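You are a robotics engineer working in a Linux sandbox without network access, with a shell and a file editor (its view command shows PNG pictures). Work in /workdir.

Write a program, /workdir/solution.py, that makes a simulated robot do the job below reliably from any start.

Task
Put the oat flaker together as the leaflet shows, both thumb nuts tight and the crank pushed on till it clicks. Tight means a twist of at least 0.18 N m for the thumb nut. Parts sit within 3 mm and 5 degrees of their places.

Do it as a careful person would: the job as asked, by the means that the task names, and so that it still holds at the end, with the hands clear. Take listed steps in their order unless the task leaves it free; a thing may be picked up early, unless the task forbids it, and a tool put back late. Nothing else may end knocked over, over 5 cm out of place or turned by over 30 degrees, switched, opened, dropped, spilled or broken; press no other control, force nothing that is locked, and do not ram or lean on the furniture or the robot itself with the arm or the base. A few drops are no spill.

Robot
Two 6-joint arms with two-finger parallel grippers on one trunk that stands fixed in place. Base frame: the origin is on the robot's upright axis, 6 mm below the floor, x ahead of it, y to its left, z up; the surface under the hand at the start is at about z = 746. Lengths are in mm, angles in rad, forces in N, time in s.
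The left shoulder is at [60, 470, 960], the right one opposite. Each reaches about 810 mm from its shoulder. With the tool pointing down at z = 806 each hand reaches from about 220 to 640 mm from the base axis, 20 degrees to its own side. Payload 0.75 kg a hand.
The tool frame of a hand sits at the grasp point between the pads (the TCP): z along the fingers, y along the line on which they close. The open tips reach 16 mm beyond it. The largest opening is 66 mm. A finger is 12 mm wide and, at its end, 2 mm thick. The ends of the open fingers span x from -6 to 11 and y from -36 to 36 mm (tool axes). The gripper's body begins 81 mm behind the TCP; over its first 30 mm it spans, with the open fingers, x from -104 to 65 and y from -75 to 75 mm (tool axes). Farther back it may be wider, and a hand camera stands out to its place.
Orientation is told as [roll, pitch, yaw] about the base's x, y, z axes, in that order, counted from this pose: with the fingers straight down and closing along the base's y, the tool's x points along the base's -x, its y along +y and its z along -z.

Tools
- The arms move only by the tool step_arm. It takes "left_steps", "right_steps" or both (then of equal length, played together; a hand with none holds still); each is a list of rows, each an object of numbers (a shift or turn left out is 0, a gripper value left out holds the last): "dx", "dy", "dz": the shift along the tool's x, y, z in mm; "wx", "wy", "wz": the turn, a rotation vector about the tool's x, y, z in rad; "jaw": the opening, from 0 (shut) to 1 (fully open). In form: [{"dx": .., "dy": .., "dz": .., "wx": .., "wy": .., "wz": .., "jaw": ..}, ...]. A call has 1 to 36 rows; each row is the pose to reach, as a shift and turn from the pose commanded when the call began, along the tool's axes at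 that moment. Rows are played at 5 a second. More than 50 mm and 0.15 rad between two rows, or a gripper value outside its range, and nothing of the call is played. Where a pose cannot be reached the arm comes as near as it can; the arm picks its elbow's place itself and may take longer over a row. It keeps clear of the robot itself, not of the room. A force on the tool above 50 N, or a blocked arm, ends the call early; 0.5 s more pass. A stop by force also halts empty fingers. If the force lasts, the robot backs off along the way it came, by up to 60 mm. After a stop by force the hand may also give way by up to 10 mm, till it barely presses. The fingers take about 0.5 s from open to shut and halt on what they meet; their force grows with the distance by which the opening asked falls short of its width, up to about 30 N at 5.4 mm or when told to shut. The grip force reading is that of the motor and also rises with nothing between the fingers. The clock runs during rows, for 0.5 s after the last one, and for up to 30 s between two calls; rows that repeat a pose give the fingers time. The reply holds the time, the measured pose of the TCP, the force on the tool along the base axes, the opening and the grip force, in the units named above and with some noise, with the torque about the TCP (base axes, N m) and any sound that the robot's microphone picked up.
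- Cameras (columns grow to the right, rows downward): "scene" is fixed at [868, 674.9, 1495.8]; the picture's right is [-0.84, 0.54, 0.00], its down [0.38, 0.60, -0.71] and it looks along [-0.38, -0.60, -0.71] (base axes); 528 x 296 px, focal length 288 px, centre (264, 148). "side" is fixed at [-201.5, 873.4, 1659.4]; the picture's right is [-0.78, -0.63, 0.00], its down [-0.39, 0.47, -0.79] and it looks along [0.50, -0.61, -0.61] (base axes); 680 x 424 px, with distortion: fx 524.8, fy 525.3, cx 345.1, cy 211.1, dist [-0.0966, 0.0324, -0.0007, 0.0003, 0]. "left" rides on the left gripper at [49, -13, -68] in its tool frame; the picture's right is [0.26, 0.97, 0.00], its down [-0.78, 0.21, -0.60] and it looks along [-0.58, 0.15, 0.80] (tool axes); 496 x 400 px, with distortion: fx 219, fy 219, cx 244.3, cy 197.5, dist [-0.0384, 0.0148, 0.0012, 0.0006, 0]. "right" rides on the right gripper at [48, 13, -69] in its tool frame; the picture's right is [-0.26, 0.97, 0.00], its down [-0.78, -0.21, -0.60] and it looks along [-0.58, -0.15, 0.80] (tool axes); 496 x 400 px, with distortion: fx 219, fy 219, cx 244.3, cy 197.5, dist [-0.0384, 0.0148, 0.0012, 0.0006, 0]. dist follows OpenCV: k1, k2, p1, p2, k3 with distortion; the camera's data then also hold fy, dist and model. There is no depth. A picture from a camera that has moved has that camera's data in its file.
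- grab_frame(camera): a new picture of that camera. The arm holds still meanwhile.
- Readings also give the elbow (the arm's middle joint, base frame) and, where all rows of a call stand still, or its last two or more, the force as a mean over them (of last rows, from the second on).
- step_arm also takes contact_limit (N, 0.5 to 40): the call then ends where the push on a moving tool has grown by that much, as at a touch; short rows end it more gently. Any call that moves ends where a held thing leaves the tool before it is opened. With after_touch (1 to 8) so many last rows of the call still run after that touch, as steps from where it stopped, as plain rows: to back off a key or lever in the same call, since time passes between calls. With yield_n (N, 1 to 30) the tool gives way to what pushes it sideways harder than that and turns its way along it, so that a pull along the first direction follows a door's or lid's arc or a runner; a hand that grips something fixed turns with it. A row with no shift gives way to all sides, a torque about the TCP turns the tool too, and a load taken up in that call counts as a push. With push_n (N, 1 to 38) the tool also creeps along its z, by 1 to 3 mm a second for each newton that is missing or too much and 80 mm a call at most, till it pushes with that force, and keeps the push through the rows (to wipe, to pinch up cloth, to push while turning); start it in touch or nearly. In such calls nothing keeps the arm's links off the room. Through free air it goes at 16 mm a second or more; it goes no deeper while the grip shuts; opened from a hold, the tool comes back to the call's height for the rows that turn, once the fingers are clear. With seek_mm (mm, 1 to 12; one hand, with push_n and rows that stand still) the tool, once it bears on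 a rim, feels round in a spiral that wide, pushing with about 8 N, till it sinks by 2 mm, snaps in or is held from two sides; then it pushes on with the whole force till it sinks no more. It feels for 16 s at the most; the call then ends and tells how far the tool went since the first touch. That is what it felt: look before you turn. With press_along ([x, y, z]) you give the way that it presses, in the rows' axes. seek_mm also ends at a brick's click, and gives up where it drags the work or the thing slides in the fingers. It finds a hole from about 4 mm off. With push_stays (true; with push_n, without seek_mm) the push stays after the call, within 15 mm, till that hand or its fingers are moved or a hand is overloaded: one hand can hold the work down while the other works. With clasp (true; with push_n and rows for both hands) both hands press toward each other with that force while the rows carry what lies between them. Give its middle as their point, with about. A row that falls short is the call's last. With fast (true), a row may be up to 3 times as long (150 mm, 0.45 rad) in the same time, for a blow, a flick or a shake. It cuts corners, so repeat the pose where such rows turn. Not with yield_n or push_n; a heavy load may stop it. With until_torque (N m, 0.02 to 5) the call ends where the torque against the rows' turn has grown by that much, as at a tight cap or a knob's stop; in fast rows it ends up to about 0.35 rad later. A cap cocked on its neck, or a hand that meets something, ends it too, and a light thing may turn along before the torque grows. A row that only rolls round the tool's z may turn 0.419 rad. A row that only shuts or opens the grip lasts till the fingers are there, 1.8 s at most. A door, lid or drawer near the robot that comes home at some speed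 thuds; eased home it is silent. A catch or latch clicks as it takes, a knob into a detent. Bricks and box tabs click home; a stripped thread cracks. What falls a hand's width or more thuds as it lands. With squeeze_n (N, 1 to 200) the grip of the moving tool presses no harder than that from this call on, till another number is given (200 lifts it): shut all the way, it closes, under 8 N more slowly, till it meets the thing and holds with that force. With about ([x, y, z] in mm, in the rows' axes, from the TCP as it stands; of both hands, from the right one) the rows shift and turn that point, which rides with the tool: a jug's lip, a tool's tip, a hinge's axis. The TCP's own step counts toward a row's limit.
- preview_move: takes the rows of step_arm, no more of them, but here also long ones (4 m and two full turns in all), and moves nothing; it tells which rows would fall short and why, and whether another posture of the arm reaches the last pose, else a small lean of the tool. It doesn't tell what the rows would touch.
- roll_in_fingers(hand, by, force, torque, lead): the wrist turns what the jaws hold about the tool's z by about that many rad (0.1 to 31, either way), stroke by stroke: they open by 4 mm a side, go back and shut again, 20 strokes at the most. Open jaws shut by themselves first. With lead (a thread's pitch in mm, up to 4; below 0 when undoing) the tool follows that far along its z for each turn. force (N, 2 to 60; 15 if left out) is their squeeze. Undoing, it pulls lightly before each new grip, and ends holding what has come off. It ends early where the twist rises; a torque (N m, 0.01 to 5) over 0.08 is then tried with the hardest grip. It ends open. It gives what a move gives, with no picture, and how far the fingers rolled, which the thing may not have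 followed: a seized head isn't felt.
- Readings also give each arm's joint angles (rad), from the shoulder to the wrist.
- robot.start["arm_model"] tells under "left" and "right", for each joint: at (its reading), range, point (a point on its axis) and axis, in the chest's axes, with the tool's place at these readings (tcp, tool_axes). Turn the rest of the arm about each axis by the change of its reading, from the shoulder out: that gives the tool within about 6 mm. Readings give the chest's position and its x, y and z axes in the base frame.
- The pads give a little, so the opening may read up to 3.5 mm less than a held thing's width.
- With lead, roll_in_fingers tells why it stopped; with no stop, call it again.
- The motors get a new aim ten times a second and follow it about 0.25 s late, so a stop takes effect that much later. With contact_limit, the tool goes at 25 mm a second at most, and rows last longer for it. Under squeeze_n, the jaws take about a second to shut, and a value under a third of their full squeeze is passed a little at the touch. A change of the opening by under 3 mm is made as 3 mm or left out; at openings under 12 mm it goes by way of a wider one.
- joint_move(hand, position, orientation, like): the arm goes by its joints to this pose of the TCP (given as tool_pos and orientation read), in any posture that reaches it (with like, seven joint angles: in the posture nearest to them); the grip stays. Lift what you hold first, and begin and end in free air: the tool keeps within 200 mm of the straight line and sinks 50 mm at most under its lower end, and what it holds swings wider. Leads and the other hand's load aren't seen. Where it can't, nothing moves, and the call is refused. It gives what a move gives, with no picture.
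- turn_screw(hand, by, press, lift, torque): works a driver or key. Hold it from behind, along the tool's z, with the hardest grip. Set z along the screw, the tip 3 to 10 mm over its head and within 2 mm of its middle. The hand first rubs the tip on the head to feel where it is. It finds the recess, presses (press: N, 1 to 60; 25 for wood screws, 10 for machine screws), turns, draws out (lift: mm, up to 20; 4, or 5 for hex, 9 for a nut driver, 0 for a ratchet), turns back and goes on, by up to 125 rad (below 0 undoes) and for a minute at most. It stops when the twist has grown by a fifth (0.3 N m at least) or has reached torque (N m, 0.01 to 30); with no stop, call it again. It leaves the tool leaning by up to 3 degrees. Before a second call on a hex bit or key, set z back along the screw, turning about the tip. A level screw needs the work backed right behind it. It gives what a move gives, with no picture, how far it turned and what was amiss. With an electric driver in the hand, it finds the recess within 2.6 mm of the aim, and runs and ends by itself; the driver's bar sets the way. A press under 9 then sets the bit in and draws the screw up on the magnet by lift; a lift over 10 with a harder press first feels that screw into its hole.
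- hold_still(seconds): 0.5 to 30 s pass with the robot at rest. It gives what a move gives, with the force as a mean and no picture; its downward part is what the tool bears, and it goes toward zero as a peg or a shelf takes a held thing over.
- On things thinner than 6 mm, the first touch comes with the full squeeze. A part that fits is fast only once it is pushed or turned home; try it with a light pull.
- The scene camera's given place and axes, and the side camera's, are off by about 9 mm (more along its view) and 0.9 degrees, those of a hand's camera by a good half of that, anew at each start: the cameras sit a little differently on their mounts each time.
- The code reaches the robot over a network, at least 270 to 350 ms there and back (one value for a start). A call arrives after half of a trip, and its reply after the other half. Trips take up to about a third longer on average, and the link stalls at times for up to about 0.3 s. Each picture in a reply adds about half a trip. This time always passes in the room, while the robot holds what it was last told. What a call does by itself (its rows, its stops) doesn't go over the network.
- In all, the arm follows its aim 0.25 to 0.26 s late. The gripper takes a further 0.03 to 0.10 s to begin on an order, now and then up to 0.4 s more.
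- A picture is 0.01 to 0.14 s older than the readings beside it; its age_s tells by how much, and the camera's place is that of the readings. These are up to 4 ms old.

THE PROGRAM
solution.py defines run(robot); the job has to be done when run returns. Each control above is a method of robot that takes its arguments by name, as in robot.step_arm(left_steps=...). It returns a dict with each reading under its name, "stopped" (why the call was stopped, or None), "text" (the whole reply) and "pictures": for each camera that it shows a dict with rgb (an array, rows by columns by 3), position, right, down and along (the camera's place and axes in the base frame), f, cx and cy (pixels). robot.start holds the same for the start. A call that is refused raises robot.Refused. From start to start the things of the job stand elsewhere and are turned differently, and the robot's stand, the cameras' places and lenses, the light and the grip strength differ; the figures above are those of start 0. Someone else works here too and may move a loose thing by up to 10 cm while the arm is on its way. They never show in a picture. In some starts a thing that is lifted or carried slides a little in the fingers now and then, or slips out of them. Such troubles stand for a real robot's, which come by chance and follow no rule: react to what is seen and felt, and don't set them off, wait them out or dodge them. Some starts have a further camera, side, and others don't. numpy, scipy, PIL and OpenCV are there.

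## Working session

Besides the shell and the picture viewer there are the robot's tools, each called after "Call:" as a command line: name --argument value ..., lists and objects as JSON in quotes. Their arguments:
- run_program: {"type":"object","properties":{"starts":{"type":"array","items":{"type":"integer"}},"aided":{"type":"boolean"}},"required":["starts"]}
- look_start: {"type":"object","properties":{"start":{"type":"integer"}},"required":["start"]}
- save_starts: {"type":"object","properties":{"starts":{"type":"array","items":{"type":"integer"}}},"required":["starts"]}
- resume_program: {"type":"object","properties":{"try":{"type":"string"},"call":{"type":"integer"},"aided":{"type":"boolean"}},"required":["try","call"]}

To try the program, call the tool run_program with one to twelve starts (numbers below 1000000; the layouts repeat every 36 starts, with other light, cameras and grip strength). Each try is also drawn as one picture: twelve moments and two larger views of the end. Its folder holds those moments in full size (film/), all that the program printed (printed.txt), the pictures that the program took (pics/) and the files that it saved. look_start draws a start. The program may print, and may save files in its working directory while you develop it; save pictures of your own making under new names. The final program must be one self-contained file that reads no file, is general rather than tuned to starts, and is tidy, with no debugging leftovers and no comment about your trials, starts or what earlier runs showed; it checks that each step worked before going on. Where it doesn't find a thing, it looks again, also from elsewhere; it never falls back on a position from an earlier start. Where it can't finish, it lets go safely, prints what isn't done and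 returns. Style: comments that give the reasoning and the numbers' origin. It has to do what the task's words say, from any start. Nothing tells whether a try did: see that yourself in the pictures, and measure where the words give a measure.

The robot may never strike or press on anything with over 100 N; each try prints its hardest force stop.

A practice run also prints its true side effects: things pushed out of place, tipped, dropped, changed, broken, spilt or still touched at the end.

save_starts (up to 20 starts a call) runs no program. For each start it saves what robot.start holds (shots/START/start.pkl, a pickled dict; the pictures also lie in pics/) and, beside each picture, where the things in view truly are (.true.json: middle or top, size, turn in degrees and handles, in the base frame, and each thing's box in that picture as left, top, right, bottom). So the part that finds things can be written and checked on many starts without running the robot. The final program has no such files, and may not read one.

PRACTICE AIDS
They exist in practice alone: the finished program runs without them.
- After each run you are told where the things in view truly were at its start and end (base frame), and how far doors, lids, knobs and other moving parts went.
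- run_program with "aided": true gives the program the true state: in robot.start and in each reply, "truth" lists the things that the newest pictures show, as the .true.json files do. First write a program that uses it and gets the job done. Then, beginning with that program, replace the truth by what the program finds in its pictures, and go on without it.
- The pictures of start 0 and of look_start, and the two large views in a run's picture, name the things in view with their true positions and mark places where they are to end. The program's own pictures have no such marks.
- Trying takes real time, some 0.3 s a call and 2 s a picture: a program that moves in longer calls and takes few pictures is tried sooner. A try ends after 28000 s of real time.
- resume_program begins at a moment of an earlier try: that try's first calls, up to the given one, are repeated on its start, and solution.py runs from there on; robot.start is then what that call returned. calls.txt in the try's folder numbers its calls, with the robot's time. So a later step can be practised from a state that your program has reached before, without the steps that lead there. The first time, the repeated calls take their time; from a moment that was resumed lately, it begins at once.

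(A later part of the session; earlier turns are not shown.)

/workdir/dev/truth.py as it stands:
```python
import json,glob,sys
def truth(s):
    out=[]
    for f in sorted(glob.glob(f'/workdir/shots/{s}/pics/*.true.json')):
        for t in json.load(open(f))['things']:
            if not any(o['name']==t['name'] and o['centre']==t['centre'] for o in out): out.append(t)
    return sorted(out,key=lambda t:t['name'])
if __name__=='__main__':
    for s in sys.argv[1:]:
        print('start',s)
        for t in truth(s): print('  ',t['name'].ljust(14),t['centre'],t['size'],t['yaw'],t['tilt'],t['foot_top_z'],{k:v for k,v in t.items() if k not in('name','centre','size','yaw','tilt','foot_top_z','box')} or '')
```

```bash
cd /workdir; python3 - <<'E'
import sys; sys.path.insert(0,'dev')
from truth import truth
import numpy as np, collections
D=collections.defaultdict(list)
for s in list(range(38))+[72,73]:
    T=truth(s)
    if len(T)!=16: print(s,len(T),[t['name'] for t in T])
    for t in T:
        D[t['name']].append(t['centre']+t['size']+[t['yaw'],t['tilt'],t['foot_top_z'][0],s])
for k,v in D.items():
    v=np.array(v); print(k, 'min',v.min(0)[:-1],'max',v.max(0)[:-1])
    print('   tilts',[(int(a[-1]),a[7]) for a in v if a[7] not in (0,90)])
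E
python3 dev/truth.py 0 36 72 1 37 73
```

```text
bearing block min [ 282.  -28.  740.   17.   67.   18. -174.    0.  730.] max [664. 527. 764.  18.  73.  20. 164.   0. 754.]
   tilts []
bearing clamp min [ 275.   -8.  739.   17.   67.   15. -179.    0.  731.] max [558. 397. 762.  18.  73.  16. 165.   0. 754.]
   tilts []
crank min [ 231. -575.  745.   87.   21.   61.  -16.   90.  734.] max [ 514. -347.  765.   94.   22.   66.   20.   90.  754.]
   tilts []
flake cup min [ 309.  170.  759.   52.   50.   48. -177.    0.  735.] max [537. 450. 779.  56.  55.  52. 172.  11. 754.]
   tilts [(21, np.float64(11.0))]
flaker brush min [ 333.  107.  789.   17.   17.  107. -103.    0.  735.] max [513. 374. 811.  18.  18. 116. -73.   0. 754.]
   tilts []
flaker side min [ 442.  102.  789.   17.  102.  106. -103.    0.  735.] max [633. 475. 810.  18. 110. 115. -73.   0. 754.]
   tilts []
hopper min [ 406. -444.  775.   90.   88.   79. -146.    0.  735.] max [ 659. -150.  796.   97.   95.   86.  160.    1.  754.]
   tilts [(6, np.float64(1.0))]
hopper lid min [ 389. -581.  753.   92.   92.   35. -179.    0.  735.] max [ 654. -292.  772.  100.  100.   38.  148.    0.  754.]
   tilts []
long roller min [ 308. -453.  755.   31.   31.  148. -180.   90.  737.] max [ 530. -221.  775.   34.   34.  160.  180.   90.  756.]
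   tilts []
short roller min [ 240. -434.  755.   31.   31.  126. -180.   90.  737.] max [ 460. -225.  775.   34.   34.  136.  180.   90.  756.]
   tilts []
thumb nut min [ 201.   49.  739.   24.   24.   17. -178.    0.  727.] max [706. 501. 763.  26.  26.  18. 179.  42. 753.]
   tilts [(4, np.float64(42.0)), (8, np.float64(6.0)), (10, np.float64(24.0)), (13, np.float64(25.0)), (17, np.float64(42.0)), (17, np.float64(23.0)), (18, np.float64(7.0)), (19, np.float64(42.0)), (25, np.float64(24.0)), (27, np.float64(42.0)), (32, np.float64(7.0))]
top plate min [ 250.   55.  741.  138.   50.   13. -103.    0.  735.] max [424. 290. 761. 150.  54.  14.  89.   0. 754.]
   tilts []
start 0
   bearing block  [622.0, 467.0, 756.0] [17.0, 69.0, 19.0] 112.0 0 [746.0, 765.0] 
   bearing block  [625.0, 205.0, 760.0] [17.0, 69.0, 19.0] -81.0 0 [751.0, 770.0] 
   bearing clamp  [402.0, 349.0, 759.0] [17.0, 69.0, 15.0] -142.0 0 [751.0, 766.0] 
   bearing clamp  [487.0, 240.0, 759.0] [17.0, 69.0, 15.0] 84.0 0 [751.0, 766.0] 
   crank          [484.0, -432.0, 761.0] [90.0, 21.0, 63.0] -2.0 90 [751.0, 772.0] 
   flake cup      [479.0, 360.0, 776.0] [53.0, 52.0, 50.0] -81.0 0 [751.0, 801.0] 
   flaker brush   [486.0, 296.0, 806.0] [18.0, 18.0, 110.0] -81.0 0 [751.0, 861.0] 
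   flaker side    [587.0, 387.0, 806.0] [17.0, 105.0, 109.0] -81.0 0 [751.0, 860.0] 
   flaker side    [596.0, 330.0, 806.0] [17.0, 105.0, 109.0] -81.0 0 [751.0, 860.0] 
   hopper         [659.0, -281.0, 792.0] [92.0, 90.0, 82.0] -92.0 0 [751.0, 833.0] 
   hopper lid     [633.0, -408.0, 769.0] [95.0, 95.0, 36.0] 147.0 0 [751.0, 787.0] 
   long roller    [530.0, -312.0, 772.0] [32.0, 32.0, 152.0] 178.0 90 [753.0, 791.0] 
   short roller   [459.0, -298.0, 772.0] [32.0, 32.0, 129.0] 178.0 90 [753.0, 791.0] 
   thumb nut      [354.0, 437.0, 755.0] [25.0, 25.0, 17.0] 75.0 0 [746.0, 763.0] 
   thumb nut      [450.0, 458.0, 755.0] [25.0, 25.0, 17.0] 7.0 0 [746.0, 763.0] 
   top plate      [415.0, 216.0, 758.0] [143.0, 51.0, 13.0] -81.0 0 [751.0, 764.0] 
start 36
   bearing block  [622.0, 467.0, 756.0] [17.0, 69.0, 19.0] 112.0 0 [746.0, 765.0] 
   bearing block  [625.0, 205.0, 760.0] [17.0, 69.0, 19.0] -81.0 0 [751.0, 770.0] 
   bearing clamp  [402.0, 349.0, 759.0] [17.0, 69.0, 15.0] -142.0 0 [751.0, 766.0] 
   bearing clamp  [487.0, 240.0, 759.0] [17.0, 69.0, 15.0] 84.0 0 [751.0, 766.0] 
   crank          [484.0, -432.0, 761.0] [90.0, 21.0, 63.0] -2.0 90 [751.0, 772.0] 
   flake cup      [479.0, 360.0, 776.0] [53.0, 52.0, 50.0] -81.0 0 [751.0, 801.0] 
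   flaker brush   [486.0, 296.0, 806.0] [18.0, 18.0, 110.0] -81.0 0 [751.0, 861.0] 
   flaker side    [587.0, 387.0, 806.0] [17.0, 105.0, 109.0] -81.0 0 [751.0, 860.0] 
   flaker side    [596.0, 330.0, 806.0] [17.0, 105.0, 109.0] -81.0 0 [751.0, 860.0] 
   hopper         [659.0, -281.0, 792.0] [92.0, 90.0, 82.0] -92.0 0 [751.0, 833.0] 
   hopper lid     [633.0, -408.0, 769.0] [95.0, 95.0, 36.0] 147.0 0 [751.0, 787.0] 
   long roller    [530.0, -312.0, 772.0] [32.0, 32.0, 152.0] 178.0 90 [753.0, 791.0] 
   short roller   [459.0, -298.0, 772.0] [32.0, 32.0, 129.0] 178.0 90 [753.0, 791.0] 
   thumb nut      [354.0, 437.0, 755.0] [25.0, 25.0, 17.0] 75.0 0 [746.0, 763.0] 
   thumb nut      [450.0, 458.0, 755.0] [25.0, 25.0, 17.0] 7.0 0 [746.0, 763.0] 
   top plate      [415.0, 216.0, 758.0] [143.0, 51.0, 13.0] -81.0 0 [751.0, 764.0] 
start 72
   bearing block  [621.0, 467.0, 756.0] [17.0, 69.0, 19.0] 112.0 0 [746.0, 765.0] 
   bearing block  [625.0, 205.0, 760.0] [17.0, 69.0, 19.0] -81.0 0 [751.0, 770.0] 
   bearing clamp  [402.0, 349.0, 759.0] [17.0, 69.0, 15.0] -142.0 0 [751.0, 766.0] 
   bearing clamp  [487.0, 240.0, 759.0] [17.0, 69.0, 15.0] 84.0 0 [751.0, 766.0] 
   crank          [484.0, -432.0, 761.0] [90.0, 21.0, 63.0] -2.0 90 [751.0, 772.0] 
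   flake cup      [479.0, 360.0, 776.0] [53.0, 52.0, 50.0] -81.0 0 [751.0, 801.0] 
   flaker brush   [486.0, 296.0, 806.0] [18.0, 18.0, 110.0] -81.0 0 [751.0, 861.0] 
   flaker side    [587.0, 387.0, 806.0] [17.0, 105.0, 109.0] -81.0 0 [751.0, 860.0] 
   flaker side    [596.0, 331.0, 806.0] [17.0, 105.0, 109.0] -81.0 0 [751.0, 860.0] 
   hopper         [659.0, -280.0, 792.0] [92.0, 90.0, 82.0] -92.0 0 [751.0, 833.0] 
   hopper lid     [633.0, -408.0, 769.0] [95.0, 95.0, 36.0] 147.0 0 [751.0, 787.0] 
   long roller    [530.0, -311.0, 772.0] [32.0, 32.0, 152.0] 178.0 90 [753.0, 791.0] 
   short roller   [459.0, -298.0, 772.0] [32.0, 32.0, 129.0] 178.0 90 [753.0, 791.0] 
   thumb nut      [354.0, 437.0, 755.0] [25.0, 25.0, 17.0] 75.0 0 [746.0, 763.0] 
   thumb nut      [450.0, 458.0, 755.0] [25.0, 25.0, 17.0] 7.0 0 [746.0, 763.0] 
   top plate      [414.0, 216.0, 758.0] [143.0, 51.0, 13.0] -81.0 0 [751.0, 764.0] 
start 1
   bearing block  [590.0, 306.0, 747.0] [17.0, 71.0, 19.0] 164.0 0 [738.0, 757.0] 
   bearing block  [639.0, 354.0, 743.0] [17.0, 71.0, 19.0] -170.0 0 [733.0, 752.0] 
   bearing clamp  [456.0, 161.0, 741.0] [17.0, 71.0, 16.0] -95.0 0 [733.0, 748.0] 
   bearing clamp  [413.0, 262.0, 745.0] [17.0, 71.0, 16.0] 15.0 0 [738.0, 753.0] 
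   crank          [456.0, -436.0, 748.0] [91.0, 22.0, 64.0] 7.0 90 [737.0, 759.0] 
   flake cup      [428.0, 420.0, 763.0] [54.0, 53.0, 51.0] -123.0 0 [738.0, 788.0] 
   flaker brush   [432.0, 334.0, 794.0] [18.0, 18.0, 113.0] -82.0 0 [738.0, 850.0] 
   flaker side    [536.0, 425.0, 793.0] [17.0, 107.0, 112.0] -82.0 0 [738.0, 849.0] 
   flaker side    [544.0, 368.0, 793.0] [17.0, 107.0, 112.0] -82.0 0 [738.0, 849.0] 
   hopper         [609.0, -256.0, 779.0] [94.0, 92.0, 83.0] -83.0 0 [738.0, 821.0] 
   hopper lid     [643.0, -393.0, 756.0] [97.0, 97.0, 37.0] 148.0 0 [738.0, 775.0] 
   long roller    [484.0, -307.0, 759.0] [33.0, 33.0, 155.0] -173.0 90 [740.0, 778.0] 
   short roller   [411.0, -304.0, 759.0] [33.0, 33.0, 132.0] -173.0 90 [740.0, 778.0] 
   thumb nut      [512.0, 273.0, 746.0] [25.0, 25.0, 17.0] -76.0 0 [738.0, 755.0] 
   thumb nut      [283.0, 288.0, 742.0] [25.0, 25.0, 17.0] -63.0 0 [733.0, 750.0] 
   top plate      [358.0, 252.0, 744.0] [146.0, 52.0, 14.0] -82.0 0 [738.0, 751.0] 
start 37
   bearing block  [590.0, 306.0, 747.0] [17.0, 71.0, 19.0] 164.0 0 [738.0, 757.0] 
   bearing block  [639.0, 354.0, 743.0] [17.0, 71.0, 19.0] -170.0 0 [733.0, 752.0] 
   bearing clamp  [456.0, 161.0, 741.0] [17.0, 71.0, 16.0] -95.0 0 [733.0, 748.0] 
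   bearing clamp  [413.0, 262.0, 745.0] [17.0, 71.0, 16.0] 15.0 0 [738.0, 753.0] 
   crank          [456.0, -436.0, 748.0] [91.0, 22.0, 64.0] 7.0 90 [737.0, 759.0] 
   flake cup      [428.0, 420.0, 763.0] [54.0, 53.0, 51.0] -123.0 0 [738.0, 788.0] 
   flaker brush   [432.0, 334.0, 794.0] [18.0, 18.0, 113.0] -82.0 0 [738.0, 850.0] 
   flaker side    [536.0, 425.0, 793.0] [17.0, 107.0, 112.0] -82.0 0 [738.0, 849.0] 
   flaker side    [544.0, 368.0, 793.0] [17.0, 107.0, 112.0] -82.0 0 [738.0, 849.0] 
   hopper         [610.0, -256.0, 779.0] [94.0, 92.0, 83.0] -83.0 0 [738.0, 821.0] 
   hopper lid     [643.0, -393.0, 756.0] [97.0, 97.0, 37.0] 148.0 0 [738.0, 775.0] 
   long roller    [484.0, -307.0, 759.0] [33.0, 33.0, 155.0] -173.0 90 [740.0, 778.0] 
   short roller   [411.0, -304.0, 759.0] [33.0, 33.0, 132.0] -173.0 90 [740.0, 778.0] 
   thumb nut      [512.0, 273.0, 746.0] [25.0, 25.0, 17.0] -76.0 0 [738.0, 755.0] 
   thumb nut      [283.0, 288.0, 742.0] [25.0, 25.0, 17.0] -63.0 0 [733.0, 750.0] 
   top plate      [358.0, 252.0, 744.0] [146.0, 52.0, 14.0] -82.0 0 [738.0, 751.0] 
start 73
   bearing block  [590.0, 306.0, 747.0] [17.0, 71.0, 19.0] 164.0 0 [738.0, 757.0] 
   bearing block  [639.0, 354.0, 743.0] [17.0, 71.0, 19.0] -170.0 0 [733.0, 752.0] 
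   bearing clamp  [456.0, 161.0, 741.0] [17.0, 71.0, 16.0] -95.0 0 [733.0, 748.0] 
   bearing clamp  [413.0, 262.0, 745.0] [17.0, 71.0, 16.0] 15.0 0 [738.0, 753.0] 
   crank          [456.0, -436.0, 748.0] [91.0, 22.0, 64.0] 7.0 90 [737.0, 759.0] 
   flake cup      [428.0, 420.0, 763.0] [54.0, 53.0, 51.0] -123.0 0 [738.0, 788.0] 
   flaker brush   [432.0, 334.0, 794.0] [18.0, 18.0, 113.0] -82.0 0 [738.0, 850.0] 
   flaker side    [536.0, 425.0, 793.0] [17.0, 107.0, 112.0] -82.0 0 [738.0, 849.0] 
   flaker side    [544.0, 368.0, 793.0] [17.0, 107.0, 112.0] -82.0 0 [738.0, 849.0] 
   hopper         [610.0, -256.0, 779.0] [94.0, 92.0, 83.0] -83.0 0 [738.0, 821.0] 
   hopper lid     [643.0, -393.0, 756.0] [97.0, 97.0, 37.0] 148.0 0 [738.0, 775.0] 
   long roller    [484.0, -307.0, 759.0] [33.0, 33.0, 155.0] -173.0 90 [740.0, 778.0] 
   short roller   [411.0, -304.0, 759.0] [33.0, 33.0, 132.0] -173.0 90 [740.0, 778.0] 
   thumb nut      [512.0, 273.0, 746.0] [25.0, 25.0, 17.0] -76.0 0 [738.0, 755.0] 
   thumb nut      [283.0, 288.0, 742.0] [25.0, 25.0, 17.0] -63.0 0 [733.0, 750.0] 
   top plate      [358.0, 252.0, 744.0] [146.0, 52.0, 14.0] -82.0 0 [738.0, 751.0] 
```

```bash
cd /workdir; python3 - <<'E'
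from PIL import Image
import numpy as np
for cam in ['side','scene']:
    ims=[Image.open(f'shots/{s}/pics/000_{cam}.png').convert('RGB') for s in range(2,11)]
    w,h=ims[0].size
    M=Image.new('RGB',(w*3,h*3))
    for i,im in enumerate(ims): M.paste(im,((i%3)*w,(i//3)*h))
    M.save(f'dev/m_{cam}.png')
E
```

```text
(no output)
```

View /workdir/dev/m_side.png

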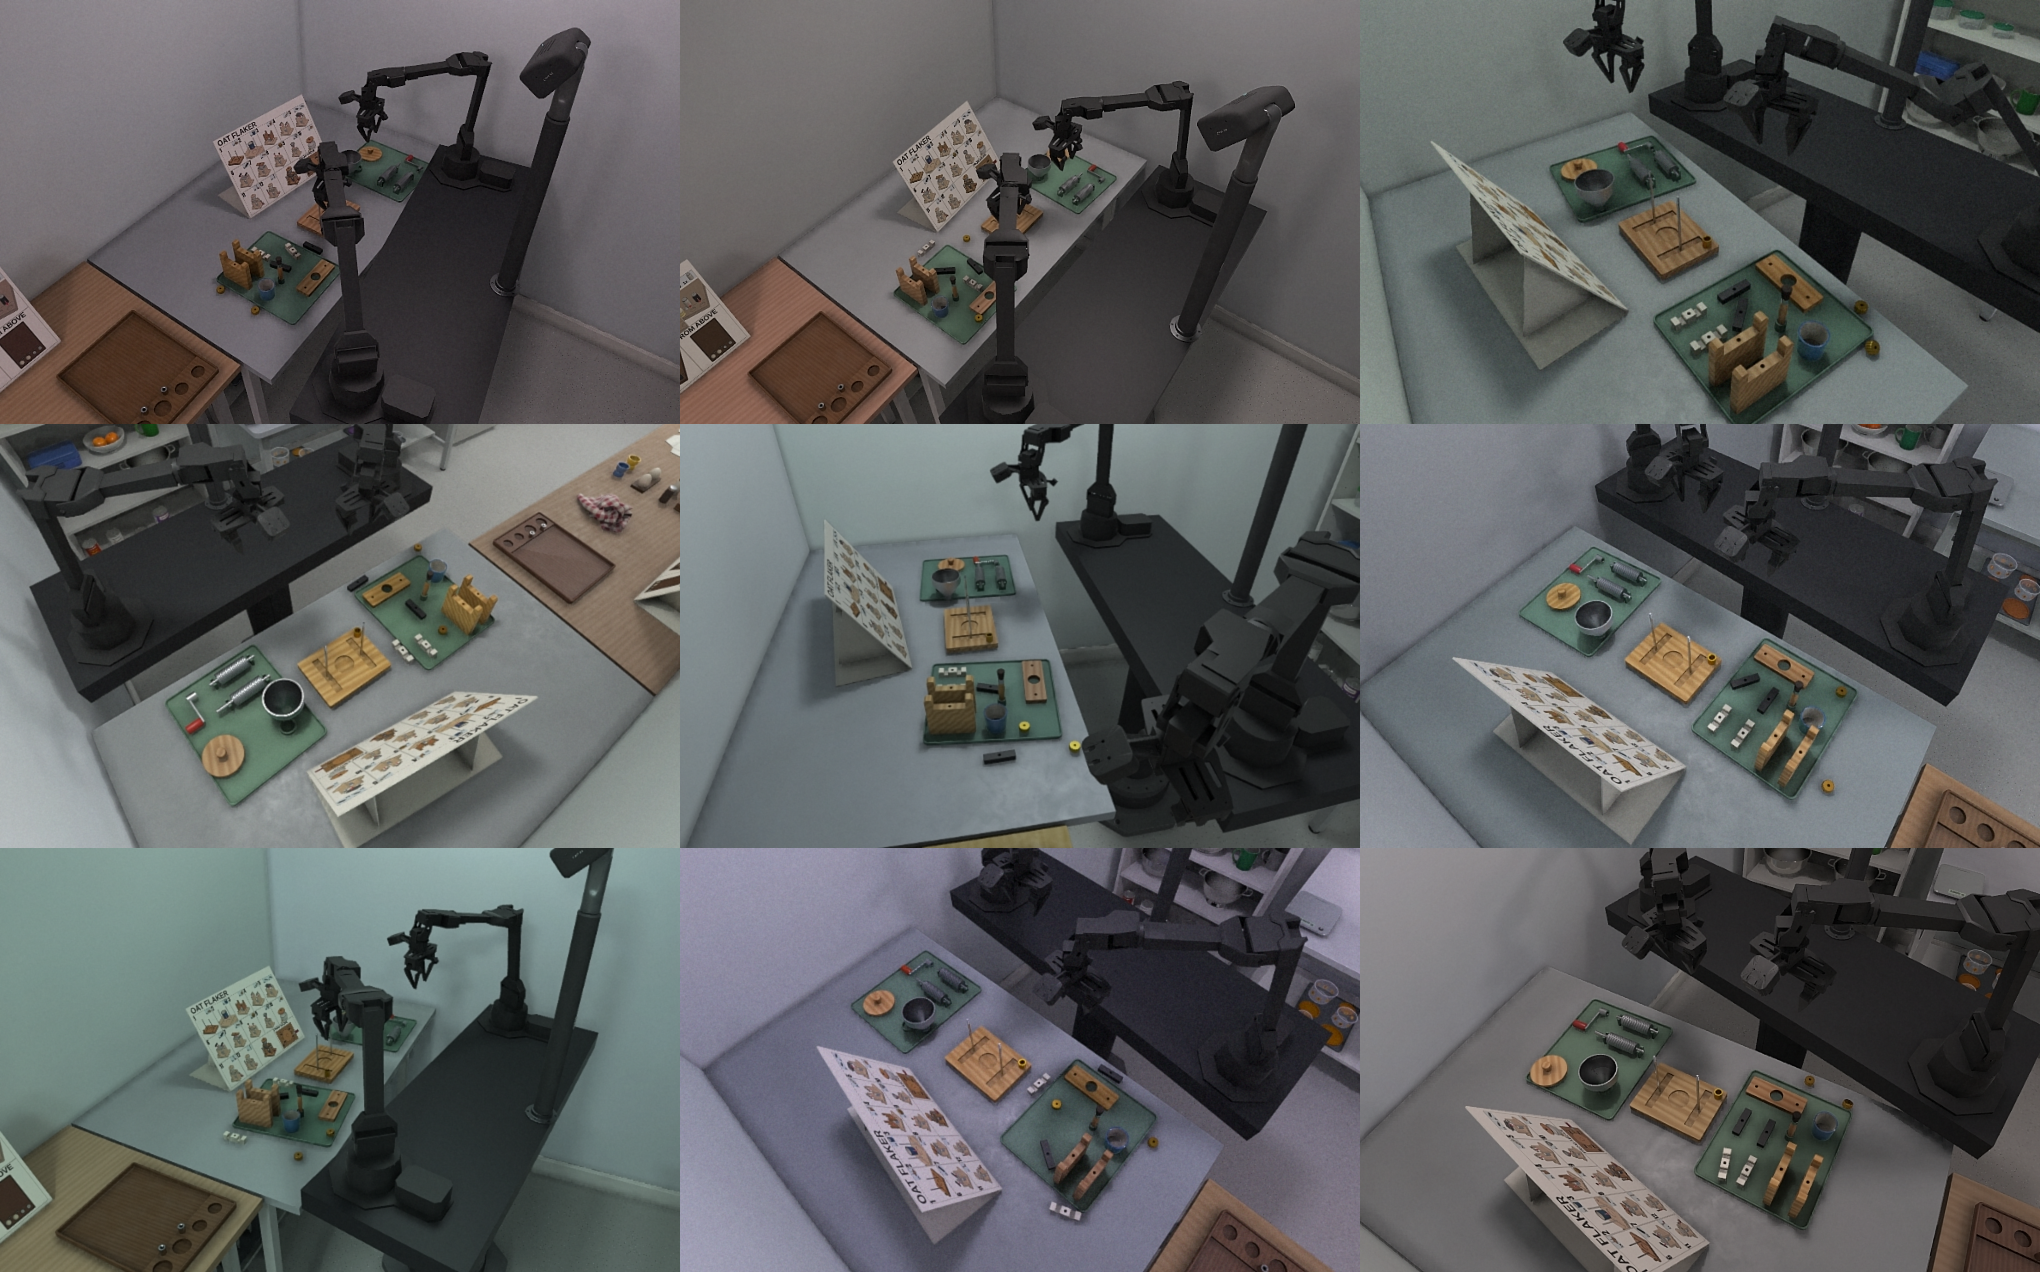

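View /workdir/dev/m_scene.png

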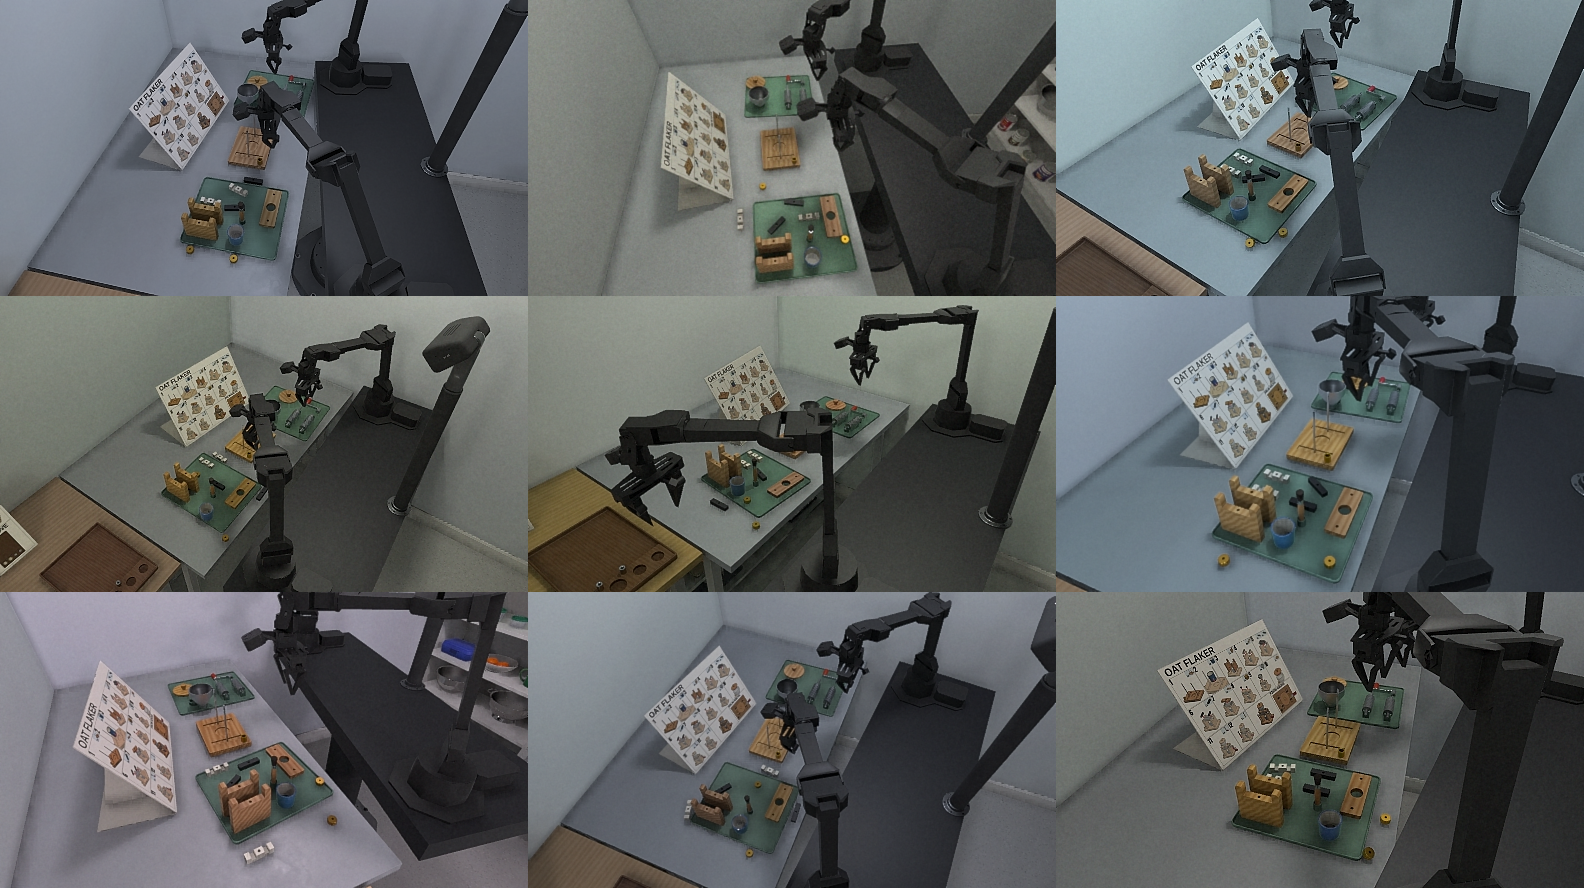

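```bash
cd /workdir; cat > dev/geo.py <<'E'
import numpy as np, cv2, json, pickle
from PIL import Image
def loadpic(path):
    p=json.load(open(path.replace('.png','.json')))
    for k in('position','right','down','along'): p[k]=np.array(p[k],float)
    p['rgb']=np.array(Image.open(path).convert('RGB'))
    return p
def K(p): return np.array([[p['f'],0,p['cx']],[0,p.get('fy',p['f']),p['cy']],[0,0,1.]])
def dist(p): return np.array(p.get('dist',[0]*5),float)
def ray(p,uv):
    n=cv2.undistortPoints(np.array(uv,float).reshape(-1,1,2),K(p),dist(p)).reshape(-1,2)
    d=n[:,:1]*p['right']+n[:,1:]*p['down']+p['along']
    return d/np.linalg.norm(d,axis=1,keepdims=True)
def onz(p,uv,z):
    d=ray(p,uv); t=(z-p['position'][2])/d[:,2]
    return p['position']+d*t[:,None]
def proj(p,X):
    X=np.array(X,float).reshape(-1,3)-p['position']
    c=np.stack([X@p['right'],X@p['down'],X@p['along']],1)
    return cv2.projectPoints(c,np.zeros(3),np.zeros(3),K(p),dist(p))[0].reshape(-1,2)
def tri(obs):
    A=np.zeros((3,3));b=np.zeros(3)
    for p,uv in obs:
        d=ray(p,uv)[0];M=np.eye(3)-np.outer(d,d);A+=M;b+=M@p['position']
    return np.linalg.solve(A,b)
E
python3 - <<'E'
import sys; sys.path.insert(0,'dev')
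from geo import *
import pickle
sc=loadpic('shots/0/pics/000_scene.png'); sd=loadpic('shots/0/pics/000_side.png'); L=loadpic('shots/0/pics/000_left.png')
print('top-left',tri([(sd,(163,124)),(L,(209,386))]), tri([(sd,(163,124)),(sc,(120,165))]))
print('top-right',tri([(sd,(269,71)),(sc,(99,116))]))
print('bot-left',onz(sd,(218,226),746),onz(sc,(198,211),746))
print('base',onz(sc,(236,155),766))
for s in range(38):
    d=pickle.load(open(f'shots/{s}/start.pkl','rb'))
    print(s,d['left_tool_pos'],d['left_orientation'],d['right_tool_pos'],d['right_orientation'],list(d['pictures']), d['pictures']['left']['f'],d['pictures']['left']['rgb'].shape, d['pictures']['right']['f'],d['pictures']['scene']['f'],d['pictures']['scene']['rgb'].shape)
E
```

```text
top-left [ 926.64902525  238.98188687 1007.87475715] [ 902.7641962   230.73163051 1052.8778144 ]
top-right [ 916.38577    -123.18317052 1013.77487308]
bot-left [[775.62651856 227.84310783 746.        ]] [[778.51721491 164.19842904 746.        ]]
base [[578.03938356  38.33853535 766.        ]]
0 [311.7, 167.3, 1083.2] [0.018, 0.016, -0.003] [322.3, -144.2, 998.5] [-0.018, 0.012, 0.003] ['scene', 'right', 'left', 'side'] 219.0 (400, 496, 3) 219.0 288.0 (296, 528, 3)
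1 [364.0, 205.2, 1002.9] [0.014, 0.016, -0.004] [326.9, -132.9, 1054.6] [-0.019, 0.014, 0.007] ['scene', 'right', 'left', 'side'] 219.0 (400, 496, 3) 219.0 311.1 (296, 528, 3)
2 [351.3, 1.5, 953.3] [0.021, 0.014, -0.009] [354.7, -315.0, 1012.9] [-0.01, 0.016, 0.003] ['scene', 'right', 'left', 'side'] 219.0 (400, 496, 3) 219.0 373.3 (296, 528, 3)
3 [341.7, 87.6, 1030.5] [0.019, 0.014, -0.007] [355.7, -218.9, 1021.3] [-0.014, 0.016, 0.003] ['scene', 'right', 'left', 'side'] 219.0 (400, 496, 3) 219.0 278.3 (296, 528, 3)
4 [352.4, 22.6, 1015.1] [0.019, 0.012, -0.005] [417.4, -368.0, 1025.1] [-0.005, 0.021, 0.002] ['scene', 'right', 'left', 'side'] 219.0 (400, 496, 3) 219.0 406.6 (296, 528, 3)
5 [324.7, 140.6, 1017.7] [0.018, 0.016, -0.003] [266.6, -111.4, 1067.0] [-0.019, 0.01, 0.005] ['scene', 'right', 'left', 'side'] 219.0 (400, 496, 3) 219.0 406.6 (296, 528, 3)
6 [369.9, 660.3, 1046.2] [-0.012, 0.023, 0.002] [343.8, -238.0, 1041.5] [-0.014, 0.016, 0.0] ['scene', 'right', 'left', 'side'] 219.0 (400, 496, 3) 219.0 406.6 (296, 528, 3)
7 [329.1, 130.5, 1040.5] [0.019, 0.014, -0.002] [271.6, -98.6, 1055.8] [-0.021, 0.012, 0.005] ['scene', 'right', 'left', 'side'] 219.0 (400, 496, 3) 219.0 356.4 (296, 528, 3)
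8 [362.6, 207.2, 1020.4] [0.014, 0.017, -0.004] [262.8, -121.6, 1086.3] [-0.019, 0.009, 0.004] ['scene', 'right', 'left', 'side'] 219.0 (400, 496, 3) 219.0 298.1 (296, 528, 3)
9 [333.2, 118.9, 994.8] [0.018, 0.014, -0.002] [261.4, -123.7, 1079.5] [-0.019, 0.012, 0.005] ['scene', 'right', 'left', 'side'] 219.0 (400, 496, 3) 219.0 358.9 (296, 528, 3)
10 [324.3, 141.9, 1056.8] [0.018, 0.012, -0.001] [335.5, -109.0, 996.1] [-0.02, 0.014, 0.005] ['scene', 'right', 'left', 'side'] 219.0 (400, 496, 3) 219.0 341.1 (296, 528, 3)
11 [348.2, 231.0, 1065.2] [0.012, 0.019, -0.002] [267.2, -111.1, 1074.4] [-0.019, 0.012, 0.004] ['scene', 'right', 'left', 'side'] 219.0 (400, 496, 3) 219.0 344.3 (296, 528, 3)
12 [263.9, 121.3, 1081.7] [0.018, 0.011, -0.003] [343.2, -79.2, 1019.5] [-0.021, 0.014, 0.007] ['scene', 'right', 'left', 'side'] 219.0 (400, 496, 3) 219.0 261.2 (296, 528, 3)
13 [325.1, 139.5, 989.9] [0.018, 0.014, -0.002] [434.2, -234.4, 983.4] [-0.014, 0.021, 0.003] ['scene', 'right', 'left', 'side'] 219.0 (400, 496, 3) 219.0 406.6 (296, 528, 3)
14 [288.7, 7.3, 1058.0] [0.023, 0.012, -0.005] [374.5, -287.6, 1010.3] [-0.012, 0.019, 0.002] ['scene', 'right', 'left', 'side'] 219.0 (400, 496, 3) 219.0 297.6 (296, 528, 3)
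15 [274.2, 93.4, 1073.5] [0.021, 0.014, -0.004] [325.1, -135.5, 1011.3] [-0.017, 0.016, 0.004] ['scene', 'right', 'left', 'side'] 219.0 (400, 496, 3) 219.0 311.0 (296, 528, 3)
16 [335.3, 112.4, 994.4] [0.017, 0.014, -0.005] [383.8, -162.9, 964.0] [-0.014, 0.017, 0.005] ['scene', 'right', 'left', 'side'] 219.0 (400, 496, 3) 219.0 406.6 (296, 528, 3)
17 [365.9, 201.2, 1032.1] [0.016, 0.016, -0.002] [329.2, -126.9, 1053.3] [-0.019, 0.014, 0.005] ['scene', 'right', 'left', 'side'] 219.0 (400, 496, 3) 219.0 289.7 (296, 528, 3)
18 [367.7, 198.0, 986.4] [0.015, 0.014, 0.0] [318.2, -153.9, 1021.7] [-0.017, 0.014, 0.003] ['scene', 'right', 'left', 'side'] 219.0 (400, 496, 3) 219.0 406.6 (296, 528, 3)
19 [323.3, 143.6, 1042.7] [0.018, 0.014, -0.002] [315.3, -159.3, 1055.4] [-0.017, 0.016, 0.005] ['scene', 'right', 'left', 'side'] 219.0 (400, 496, 3) 219.0 358.6 (296, 528, 3)
20 [302.0, 185.4, 1083.5] [0.018, 0.01, -0.004] [338.7, -93.2, 988.8] [-0.017, 0.016, 0.004] ['scene', 'right', 'left', 'side'] 219.0 (400, 496, 3) 219.0 304.1 (296, 528, 3)
21 [333.9, 115.0, 1006.9] [0.019, 0.016, -0.005] [319.1, -151.3, 1063.2] [-0.016, 0.014, 0.005] ['scene', 'right', 'left', 'side'] 219.0 (400, 496, 3) 219.0 297.5 (296, 528, 3)
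22 [286.5, 33.3, 1046.4] [0.023, 0.013, -0.007] [360.0, -347.8, 1020.6] [-0.009, 0.018, 0.003] ['scene', 'right', 'left', 'side'] 219.0 (400, 496, 3) 219.0 314.1 (296, 528, 3)
23 [272.5, 98.7, 1073.1] [0.021, 0.012, -0.004] [361.0, -208.7, 972.8] [-0.014, 0.018, 0.002] ['scene', 'right', 'left', 'side'] 219.0 (400, 496, 3) 219.0 314.5 (296, 528, 3)
24 [286.1, 39.5, 1053.6] [0.019, 0.01, -0.004] [342.0, -332.9, 989.0] [-0.009, 0.018, 0.004] ['scene', 'right', 'left', 'side'] 219.0 (400, 496, 3) 219.0 361.4 (296, 528, 3)
25 [351.8, 683.4, 983.6] [-0.015, 0.024, 0.004] [314.3, -162.0, 1086.3] [-0.016, 0.015, 0.005] ['scene', 'right', 'left', 'side'] 219.0 (400, 496, 3) 219.0 386.0 (296, 528, 3)
26 [347.5, 63.2, 1007.1] [0.019, 0.014, -0.006] [362.2, -208.2, 1044.4] [-0.014, 0.018, 0.002] ['scene', 'right', 'left', 'side'] 219.0 (400, 496, 3) 219.0 402.9 (296, 528, 3)
27 [346.2, 66.8, 988.3] [0.021, 0.014, -0.004] [309.4, -282.7, 1080.4] [-0.014, 0.016, 0.0] ['scene', 'right', 'left', 'side'] 219.0 (400, 496, 3) 219.0 406.6 (296, 528, 3)
28 [330.8, 125.9, 1043.3] [0.018, 0.014, -0.003] [319.1, -151.5, 1057.8] [-0.019, 0.014, 0.003] ['scene', 'right', 'left', 'side'] 219.0 (400, 496, 3) 219.0 406.6 (296, 528, 3)
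29 [287.6, 33.1, 1064.6] [0.021, 0.011, -0.005] [357.1, -216.2, 1019.6] [-0.012, 0.016, 0.005] ['scene', 'right', 'left', 'side'] 219.0 (400, 496, 3) 219.0 406.6 (296, 528, 3)
30 [350.5, 228.4, 977.7] [0.014, 0.016, -0.003] [278.9, -71.4, 952.2] [-0.021, 0.01, 0.005] ['scene', 'right', 'left', 'side'] 219.0 (400, 496, 3) 219.0 263.9 (296, 528, 3)
31 [348.5, 54.0, 1001.2] [0.021, 0.014, -0.003] [442.2, -309.4, 1024.7] [-0.007, 0.019, 0.002] ['scene', 'right', 'left', 'side'] 219.0 (400, 496, 3) 219.0 325.6 (296, 528, 3)
32 [285.7, -35.3, 959.4] [0.023, 0.011, -0.005] [328.0, -339.1, 1091.1] [-0.009, 0.016, 0.002] ['scene', 'right', 'left', 'side'] 219.0 (400, 496, 3) 219.0 342.4 (296, 528, 3)
33 [329.6, 128.2, 991.0] [0.018, 0.014, -0.002] [332.4, -118.0, 999.8] [-0.017, 0.014, 0.004] ['scene', 'right', 'left', 'side'] 219.0 (400, 496, 3) 219.0 271.7 (296, 528, 3)
34 [363.8, 206.0, 1015.7] [0.016, 0.017, -0.004] [337.1, -101.9, 989.7] [-0.018, 0.012, 0.006] ['scene', 'right', 'left', 'side'] 219.0 (400, 496, 3) 219.0 283.1 (296, 528, 3)
35 [335.9, 107.6, 972.5] [0.018, 0.014, -0.005] [318.0, -154.8, 1033.8] [-0.016, 0.014, 0.004] ['scene', 'right', 'left', 'side'] 219.0 (400, 496, 3) 219.0 406.6 (296, 528, 3)
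36 [312.0, 167.1, 1068.6] [0.017, 0.015, -0.003] [412.6, -226.2, 983.7] [-0.014, 0.018, 0.004] ['scene', 'right', 'left', 'side'] 219.0 (400, 496, 3) 219.0 276.2 (296, 528, 3)
37 [360.8, 211.4, 1008.4] [0.014, 0.016, -0.003] [314.8, -160.6, 1038.8] [-0.017, 0.014, 0.005] ['scene', 'right', 'left', 'side'] 219.0 (400, 496, 3) 219.0 279.6 (296, 528, 3)
```

```bash
cd /workdir; cat > dev/lib0.py <<'E'
import numpy as np, pickle, math
from scipy.spatial.transform import Rotation as Rot
R0=np.diag([-1.,1,-1])
def rpy(o): return Rot.from_euler('xyz',o).as_matrix()@R0
class A:
    def __init__(s,robot):
        s.r=robot; s.last=robot.start; s.log=[]
    def note(s,r):
        s.last=r
        return r
    def pose(s,h): return np.array(s.last[h+'_tool_pos']),rpy(s.last[h+'_orientation'])
    def rows(s,h,p,R,jaw=None,step=40,rstep=.13,n=None):
        p0,Rc=s.pose(h)
        d=Rc.T@(np.array(p,float)-p0); w=Rot.from_matrix(Rc.T@R).as_rotvec()
        n=n or max(1,math.ceil(np.linalg.norm(d)/step),math.ceil(np.linalg.norm(w)/rstep))
        rows=[]
        for i in range(1,n+1):
            k=i/n; r=dict(zip(['dx','dy','dz','wx','wy','wz'],map(float,[*(d*k),*(w*k)])))
            if jaw is not None: r['jaw']=jaw
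            rows.append(r)
        return rows
    def go(s,h,p,R,jaw=None,step=40,rstep=.13,**kw):
        r=s.note(s.r.step_arm(**{h+'_steps':s.rows(h,p,R,jaw,step,rstep)},**kw))
        q,Q=s.pose(h)
        print('go',h,np.round(p),'err',np.round(q-p,1),np.round(np.degrees(Rot.from_matrix(Q@R.T).as_rotvec()),1),'F',r[h+'_ft_force'],r['stopped'],list(r['pictures']),'t',r['time_s'])
        return r
    def pic(s,c):
        r=s.r.grab_frame(camera=c)
        return r
E
cat > dev/ex1.py <<'E'
def run(robot):
    a=A(robot)
    print([m for m in dir(robot) if not m.startswith('_')])
    R=rpy([0,-0.45,0])
    n=np.array([-.87,0,.48]); up=np.array([.48,0,.87]); c0=np.array([775,55,750.])
    a.go('right',[330,-330,1000],rpy([0,0,0]))
    first=True
    for v in (250,160,80):
        for y in (170,60,-50):
            cam=c0+up*v+n*165; cam[1]=y-20
            p=cam-R@np.array([49,-13,-68.])
            r=a.go('left',p,R)
            if first: print(r['text']); print(r.keys())
            r=a.pic('left')
            if first: print(r['text']); print(r.keys())
            first=False
    a.go('left',[500,100,1000],rpy([0,0,0]))
    for p,o in [([520,60,960],[0,0.3,0]),([560,40,930],[0,.6,0]),([470,40,880],[0,0,0]),([520,300,960],[0,.6,0]),([420,300,900],[0,.6,0]),([600,220,900],[0,.6,0]),([600,400,950],[0,.6,0])]:
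        a.go('left',p,rpy(o)); a.pic('left')
    for p,o in [([520,-350,960],[0,0.6,0]),([480,-310,860],[0,.6,0]),([470,-420,850],[0,0.6,0]),([620,-350,930],[0,.6,0])]:
        a.go('right',p,rpy(o)); a.pic('right')
E
cat dev/lib0.py dev/ex1.py > solution.py
```

```text
(no output)
```

Call:
run_program --starts '[0]' --aided true

```text
start 0: the program ran to its end; ended at 42 s after 42 calls; force stops 0; side effects: none; picture: runs/004_start0/film.png
truly, at the start (base frame, mm): flaker side middle [587.0, 387.0, 806.0], turned -81.0 degrees; bearing block middle [622.0, 467.0, 756.0], turned 112.0 degrees; bearing clamp middle [402.0, 349.0, 759.0], turned -142.0 degrees; flaker side middle [596.0, 330.0, 806.0], turned -81.0 degrees; bearing block middle [625.0, 205.0, 760.0], turned -81.0 degrees; bearing clamp middle [487.0, 240.0, 759.0], turned 84.0 degrees; flake cup middle [479.0, 360.0, 776.0], turned -81.0 degrees; top plate middle [415.0, 216.0, 758.0], turned -81.0 degrees; flaker brush middle [486.0, 296.0, 806.0], turned -81.0 degrees; short roller middle [459.0, -298.0, 772.0], turned 178.0 degrees; long roller middle [530.0, -312.0, 772.0], turned 178.0 degrees; hopper middle [659.0, -281.0, 792.0], turned -92.0 degrees; hopper lid middle [633.0, -408.0, 769.0], turned 147.0 degrees; thumb nut middle [354.0, 437.0, 755.0], turned 75.0 degrees; thumb nut middle [450.0, 458.0, 755.0], turned 7.0 degrees; crank middle [484.0, -432.0, 761.0], turned -2.0 degrees
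truly, at the end (base frame, mm): flaker side middle [587.0, 387.0, 806.0], turned -81.0 degrees; bearing block middle [622.0, 467.0, 756.0], turned 112.0 degrees; bearing clamp middle [402.0, 349.0, 759.0], turned -142.0 degrees; flaker side middle [596.0, 330.0, 806.0], turned -81.0 degrees; bearing block middle [625.0, 205.0, 760.0], turned -81.0 degrees; bearing clamp middle [487.0, 240.0, 759.0], turned 84.0 degrees; flake cup middle [479.0, 360.0, 776.0], turned -81.0 degrees; top plate middle [415.0, 216.0, 758.0], turned -81.0 degrees; flaker brush middle [486.0, 296.0, 806.0], turned -81.0 degrees; short roller middle [459.0, -298.0, 772.0], turned 178.0 degrees; long roller middle [530.0, -312.0, 772.0], turned 178.0 degrees; hopper middle [659.0, -281.0, 792.0], turned -92.0 degrees; hopper lid middle [633.0, -408.0, 769.0], turned 147.0 degrees; thumb nut middle [354.0, 437.0, 755.0], turned 75.0 degrees; thumb nut middle [450.0, 458.0, 755.0], turned 7.0 degrees; crank middle [484.0, -432.0, 761.0], turned -2.0 degrees
', 'left_moment', 'left_gripper_width', 'left_grasp_force', 'left_joint angles', 'left_elbow', 'left hand out of reach, approached as far as the arm can', 'right_tool_pos', 'right_orientation', 'right_ft_force', 'right_moment', 'right_gripper_width', 'right_grasp_force', 'right_joint angles', 'right_elbow', "left joints allow a turn about the tool's z of", 'chest position', 'chest axes', 'truth', 'pictures'])
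taken
dict_keys(['stopped', 'text', 'taken', 'truth', 'pictures'])
go left [ 825.   53. 1007.] err [-295.2  110.4   44.5] [ 0.4 15.6  0.2] F [-4.3, 2.4, -0.3] None [] t 5.4
go left [ 825.  -57. 1007.] err [-294.6  220.    43.8] [ 0.3 15.6  0.2] F [-4.2, 2.9, -0.5] None [] t 7.0
go left [782. 163. 928.] err [-248.4   -0.6  119.3] [ 0.2 15.3  0.1] F [-3.7, 1.8, 0.8] None [] t 8.7
go left [782.  53. 928.] err [-247.2  108.7  119.8] [-0.1 15.   0.1] F [-3.0, 0.6, 2.0] None [] t 10.3
go left [782. -57. 928.] err [-246.5  218.5  117.1] [-0.  15.1  0.1] F [-3.8, 1.0, 0.6] None [] t 11.9
go left [744. 163. 859.] err [-193.    -0.9  171.4] [-0.1 13.9  0.2] F [-0.5, -0.6, -0.2] None [] t 13.5
go left [744.  53. 859.] err [-188.9  107.8  165.7] [ 0.  13.4 -0.3] F [-5.4, 3.2, -0.3] None [] t 15.1
go left [744. -57. 859.] err [-188.6  217.6  165.5] [ 0.  13.3 -0.2] F [-2.7, 1.2, 1.2] None [] t 16.7
go left [ 500  100 1000] err [51.7 56.4 12.2] [  0.6 -11.   -0.2] F [3.9, -2.2, -0.7] None [] t 18.3
go left [520  60 960] err [29.1 96.  48.6] [  0.6 -27.3  -0.4] F [-2.4, 1.8, -2.4] None [] t 19.4
go left [560  40 930] err [-11.2 116.1  81.3] [  0.4 -44.6  -0.4] F [-3.5, 3.1, -2.7] None [] t 21.0
go left [470  40 880] err [ 3.5  4.2 12.2] [ 0.2 -1.2 -0.5] F [-4.7, 5.6, 1.3] None [] t 23.5
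go left [520 300 960] err [-10.9 -45.1 -16.5] [-0.8 -6.5  1. ] F [-5.0, 2.3, 0.7] None [] t 26.5
go left [420 300 900] err [ 0.5 -1.9 -3.6] [-0.1  0.3 -0.5] F [12.5, -4.6, -2.6] None [] t 28.6
go left [600 220 900] err [-96.9  45.6   5.4] [-0.5 -0.2 -0.2] F [-16.8, 6.2, -1.3] None [] t 30.7
go left [600 400 950] err [ -96.2 -133.9  -44.6] [-0.3 -0.4 -0.2] F [0.0, -0.3, 1.1] None [] t 32.3
go right [ 520 -350  960] err [-13.3   0.3   3.8] [ 0.3 -2.6 -0.2] F [-16.9, -4.0, -2.5] None [] t 34.8
go right [ 480 -310  860] err [ 2.1 -1.   3.7] [ 0.2 -0.7  0.1] F [1.8, 0.9, 2.4] None [] t 36.8
go right [ 470 -420  850] err [-4.6  3.6 -9.8] [-0.2  1.5 -0.4] F [13.7, 1.5, -3.0] None [] t 38.8
go right [ 620 -350  930] err [-83.4 -39.7 -38.8] [ 0.4 -0.6  0.1] F [-7.4, -1.7, 1.1] None [] t 40.8
```

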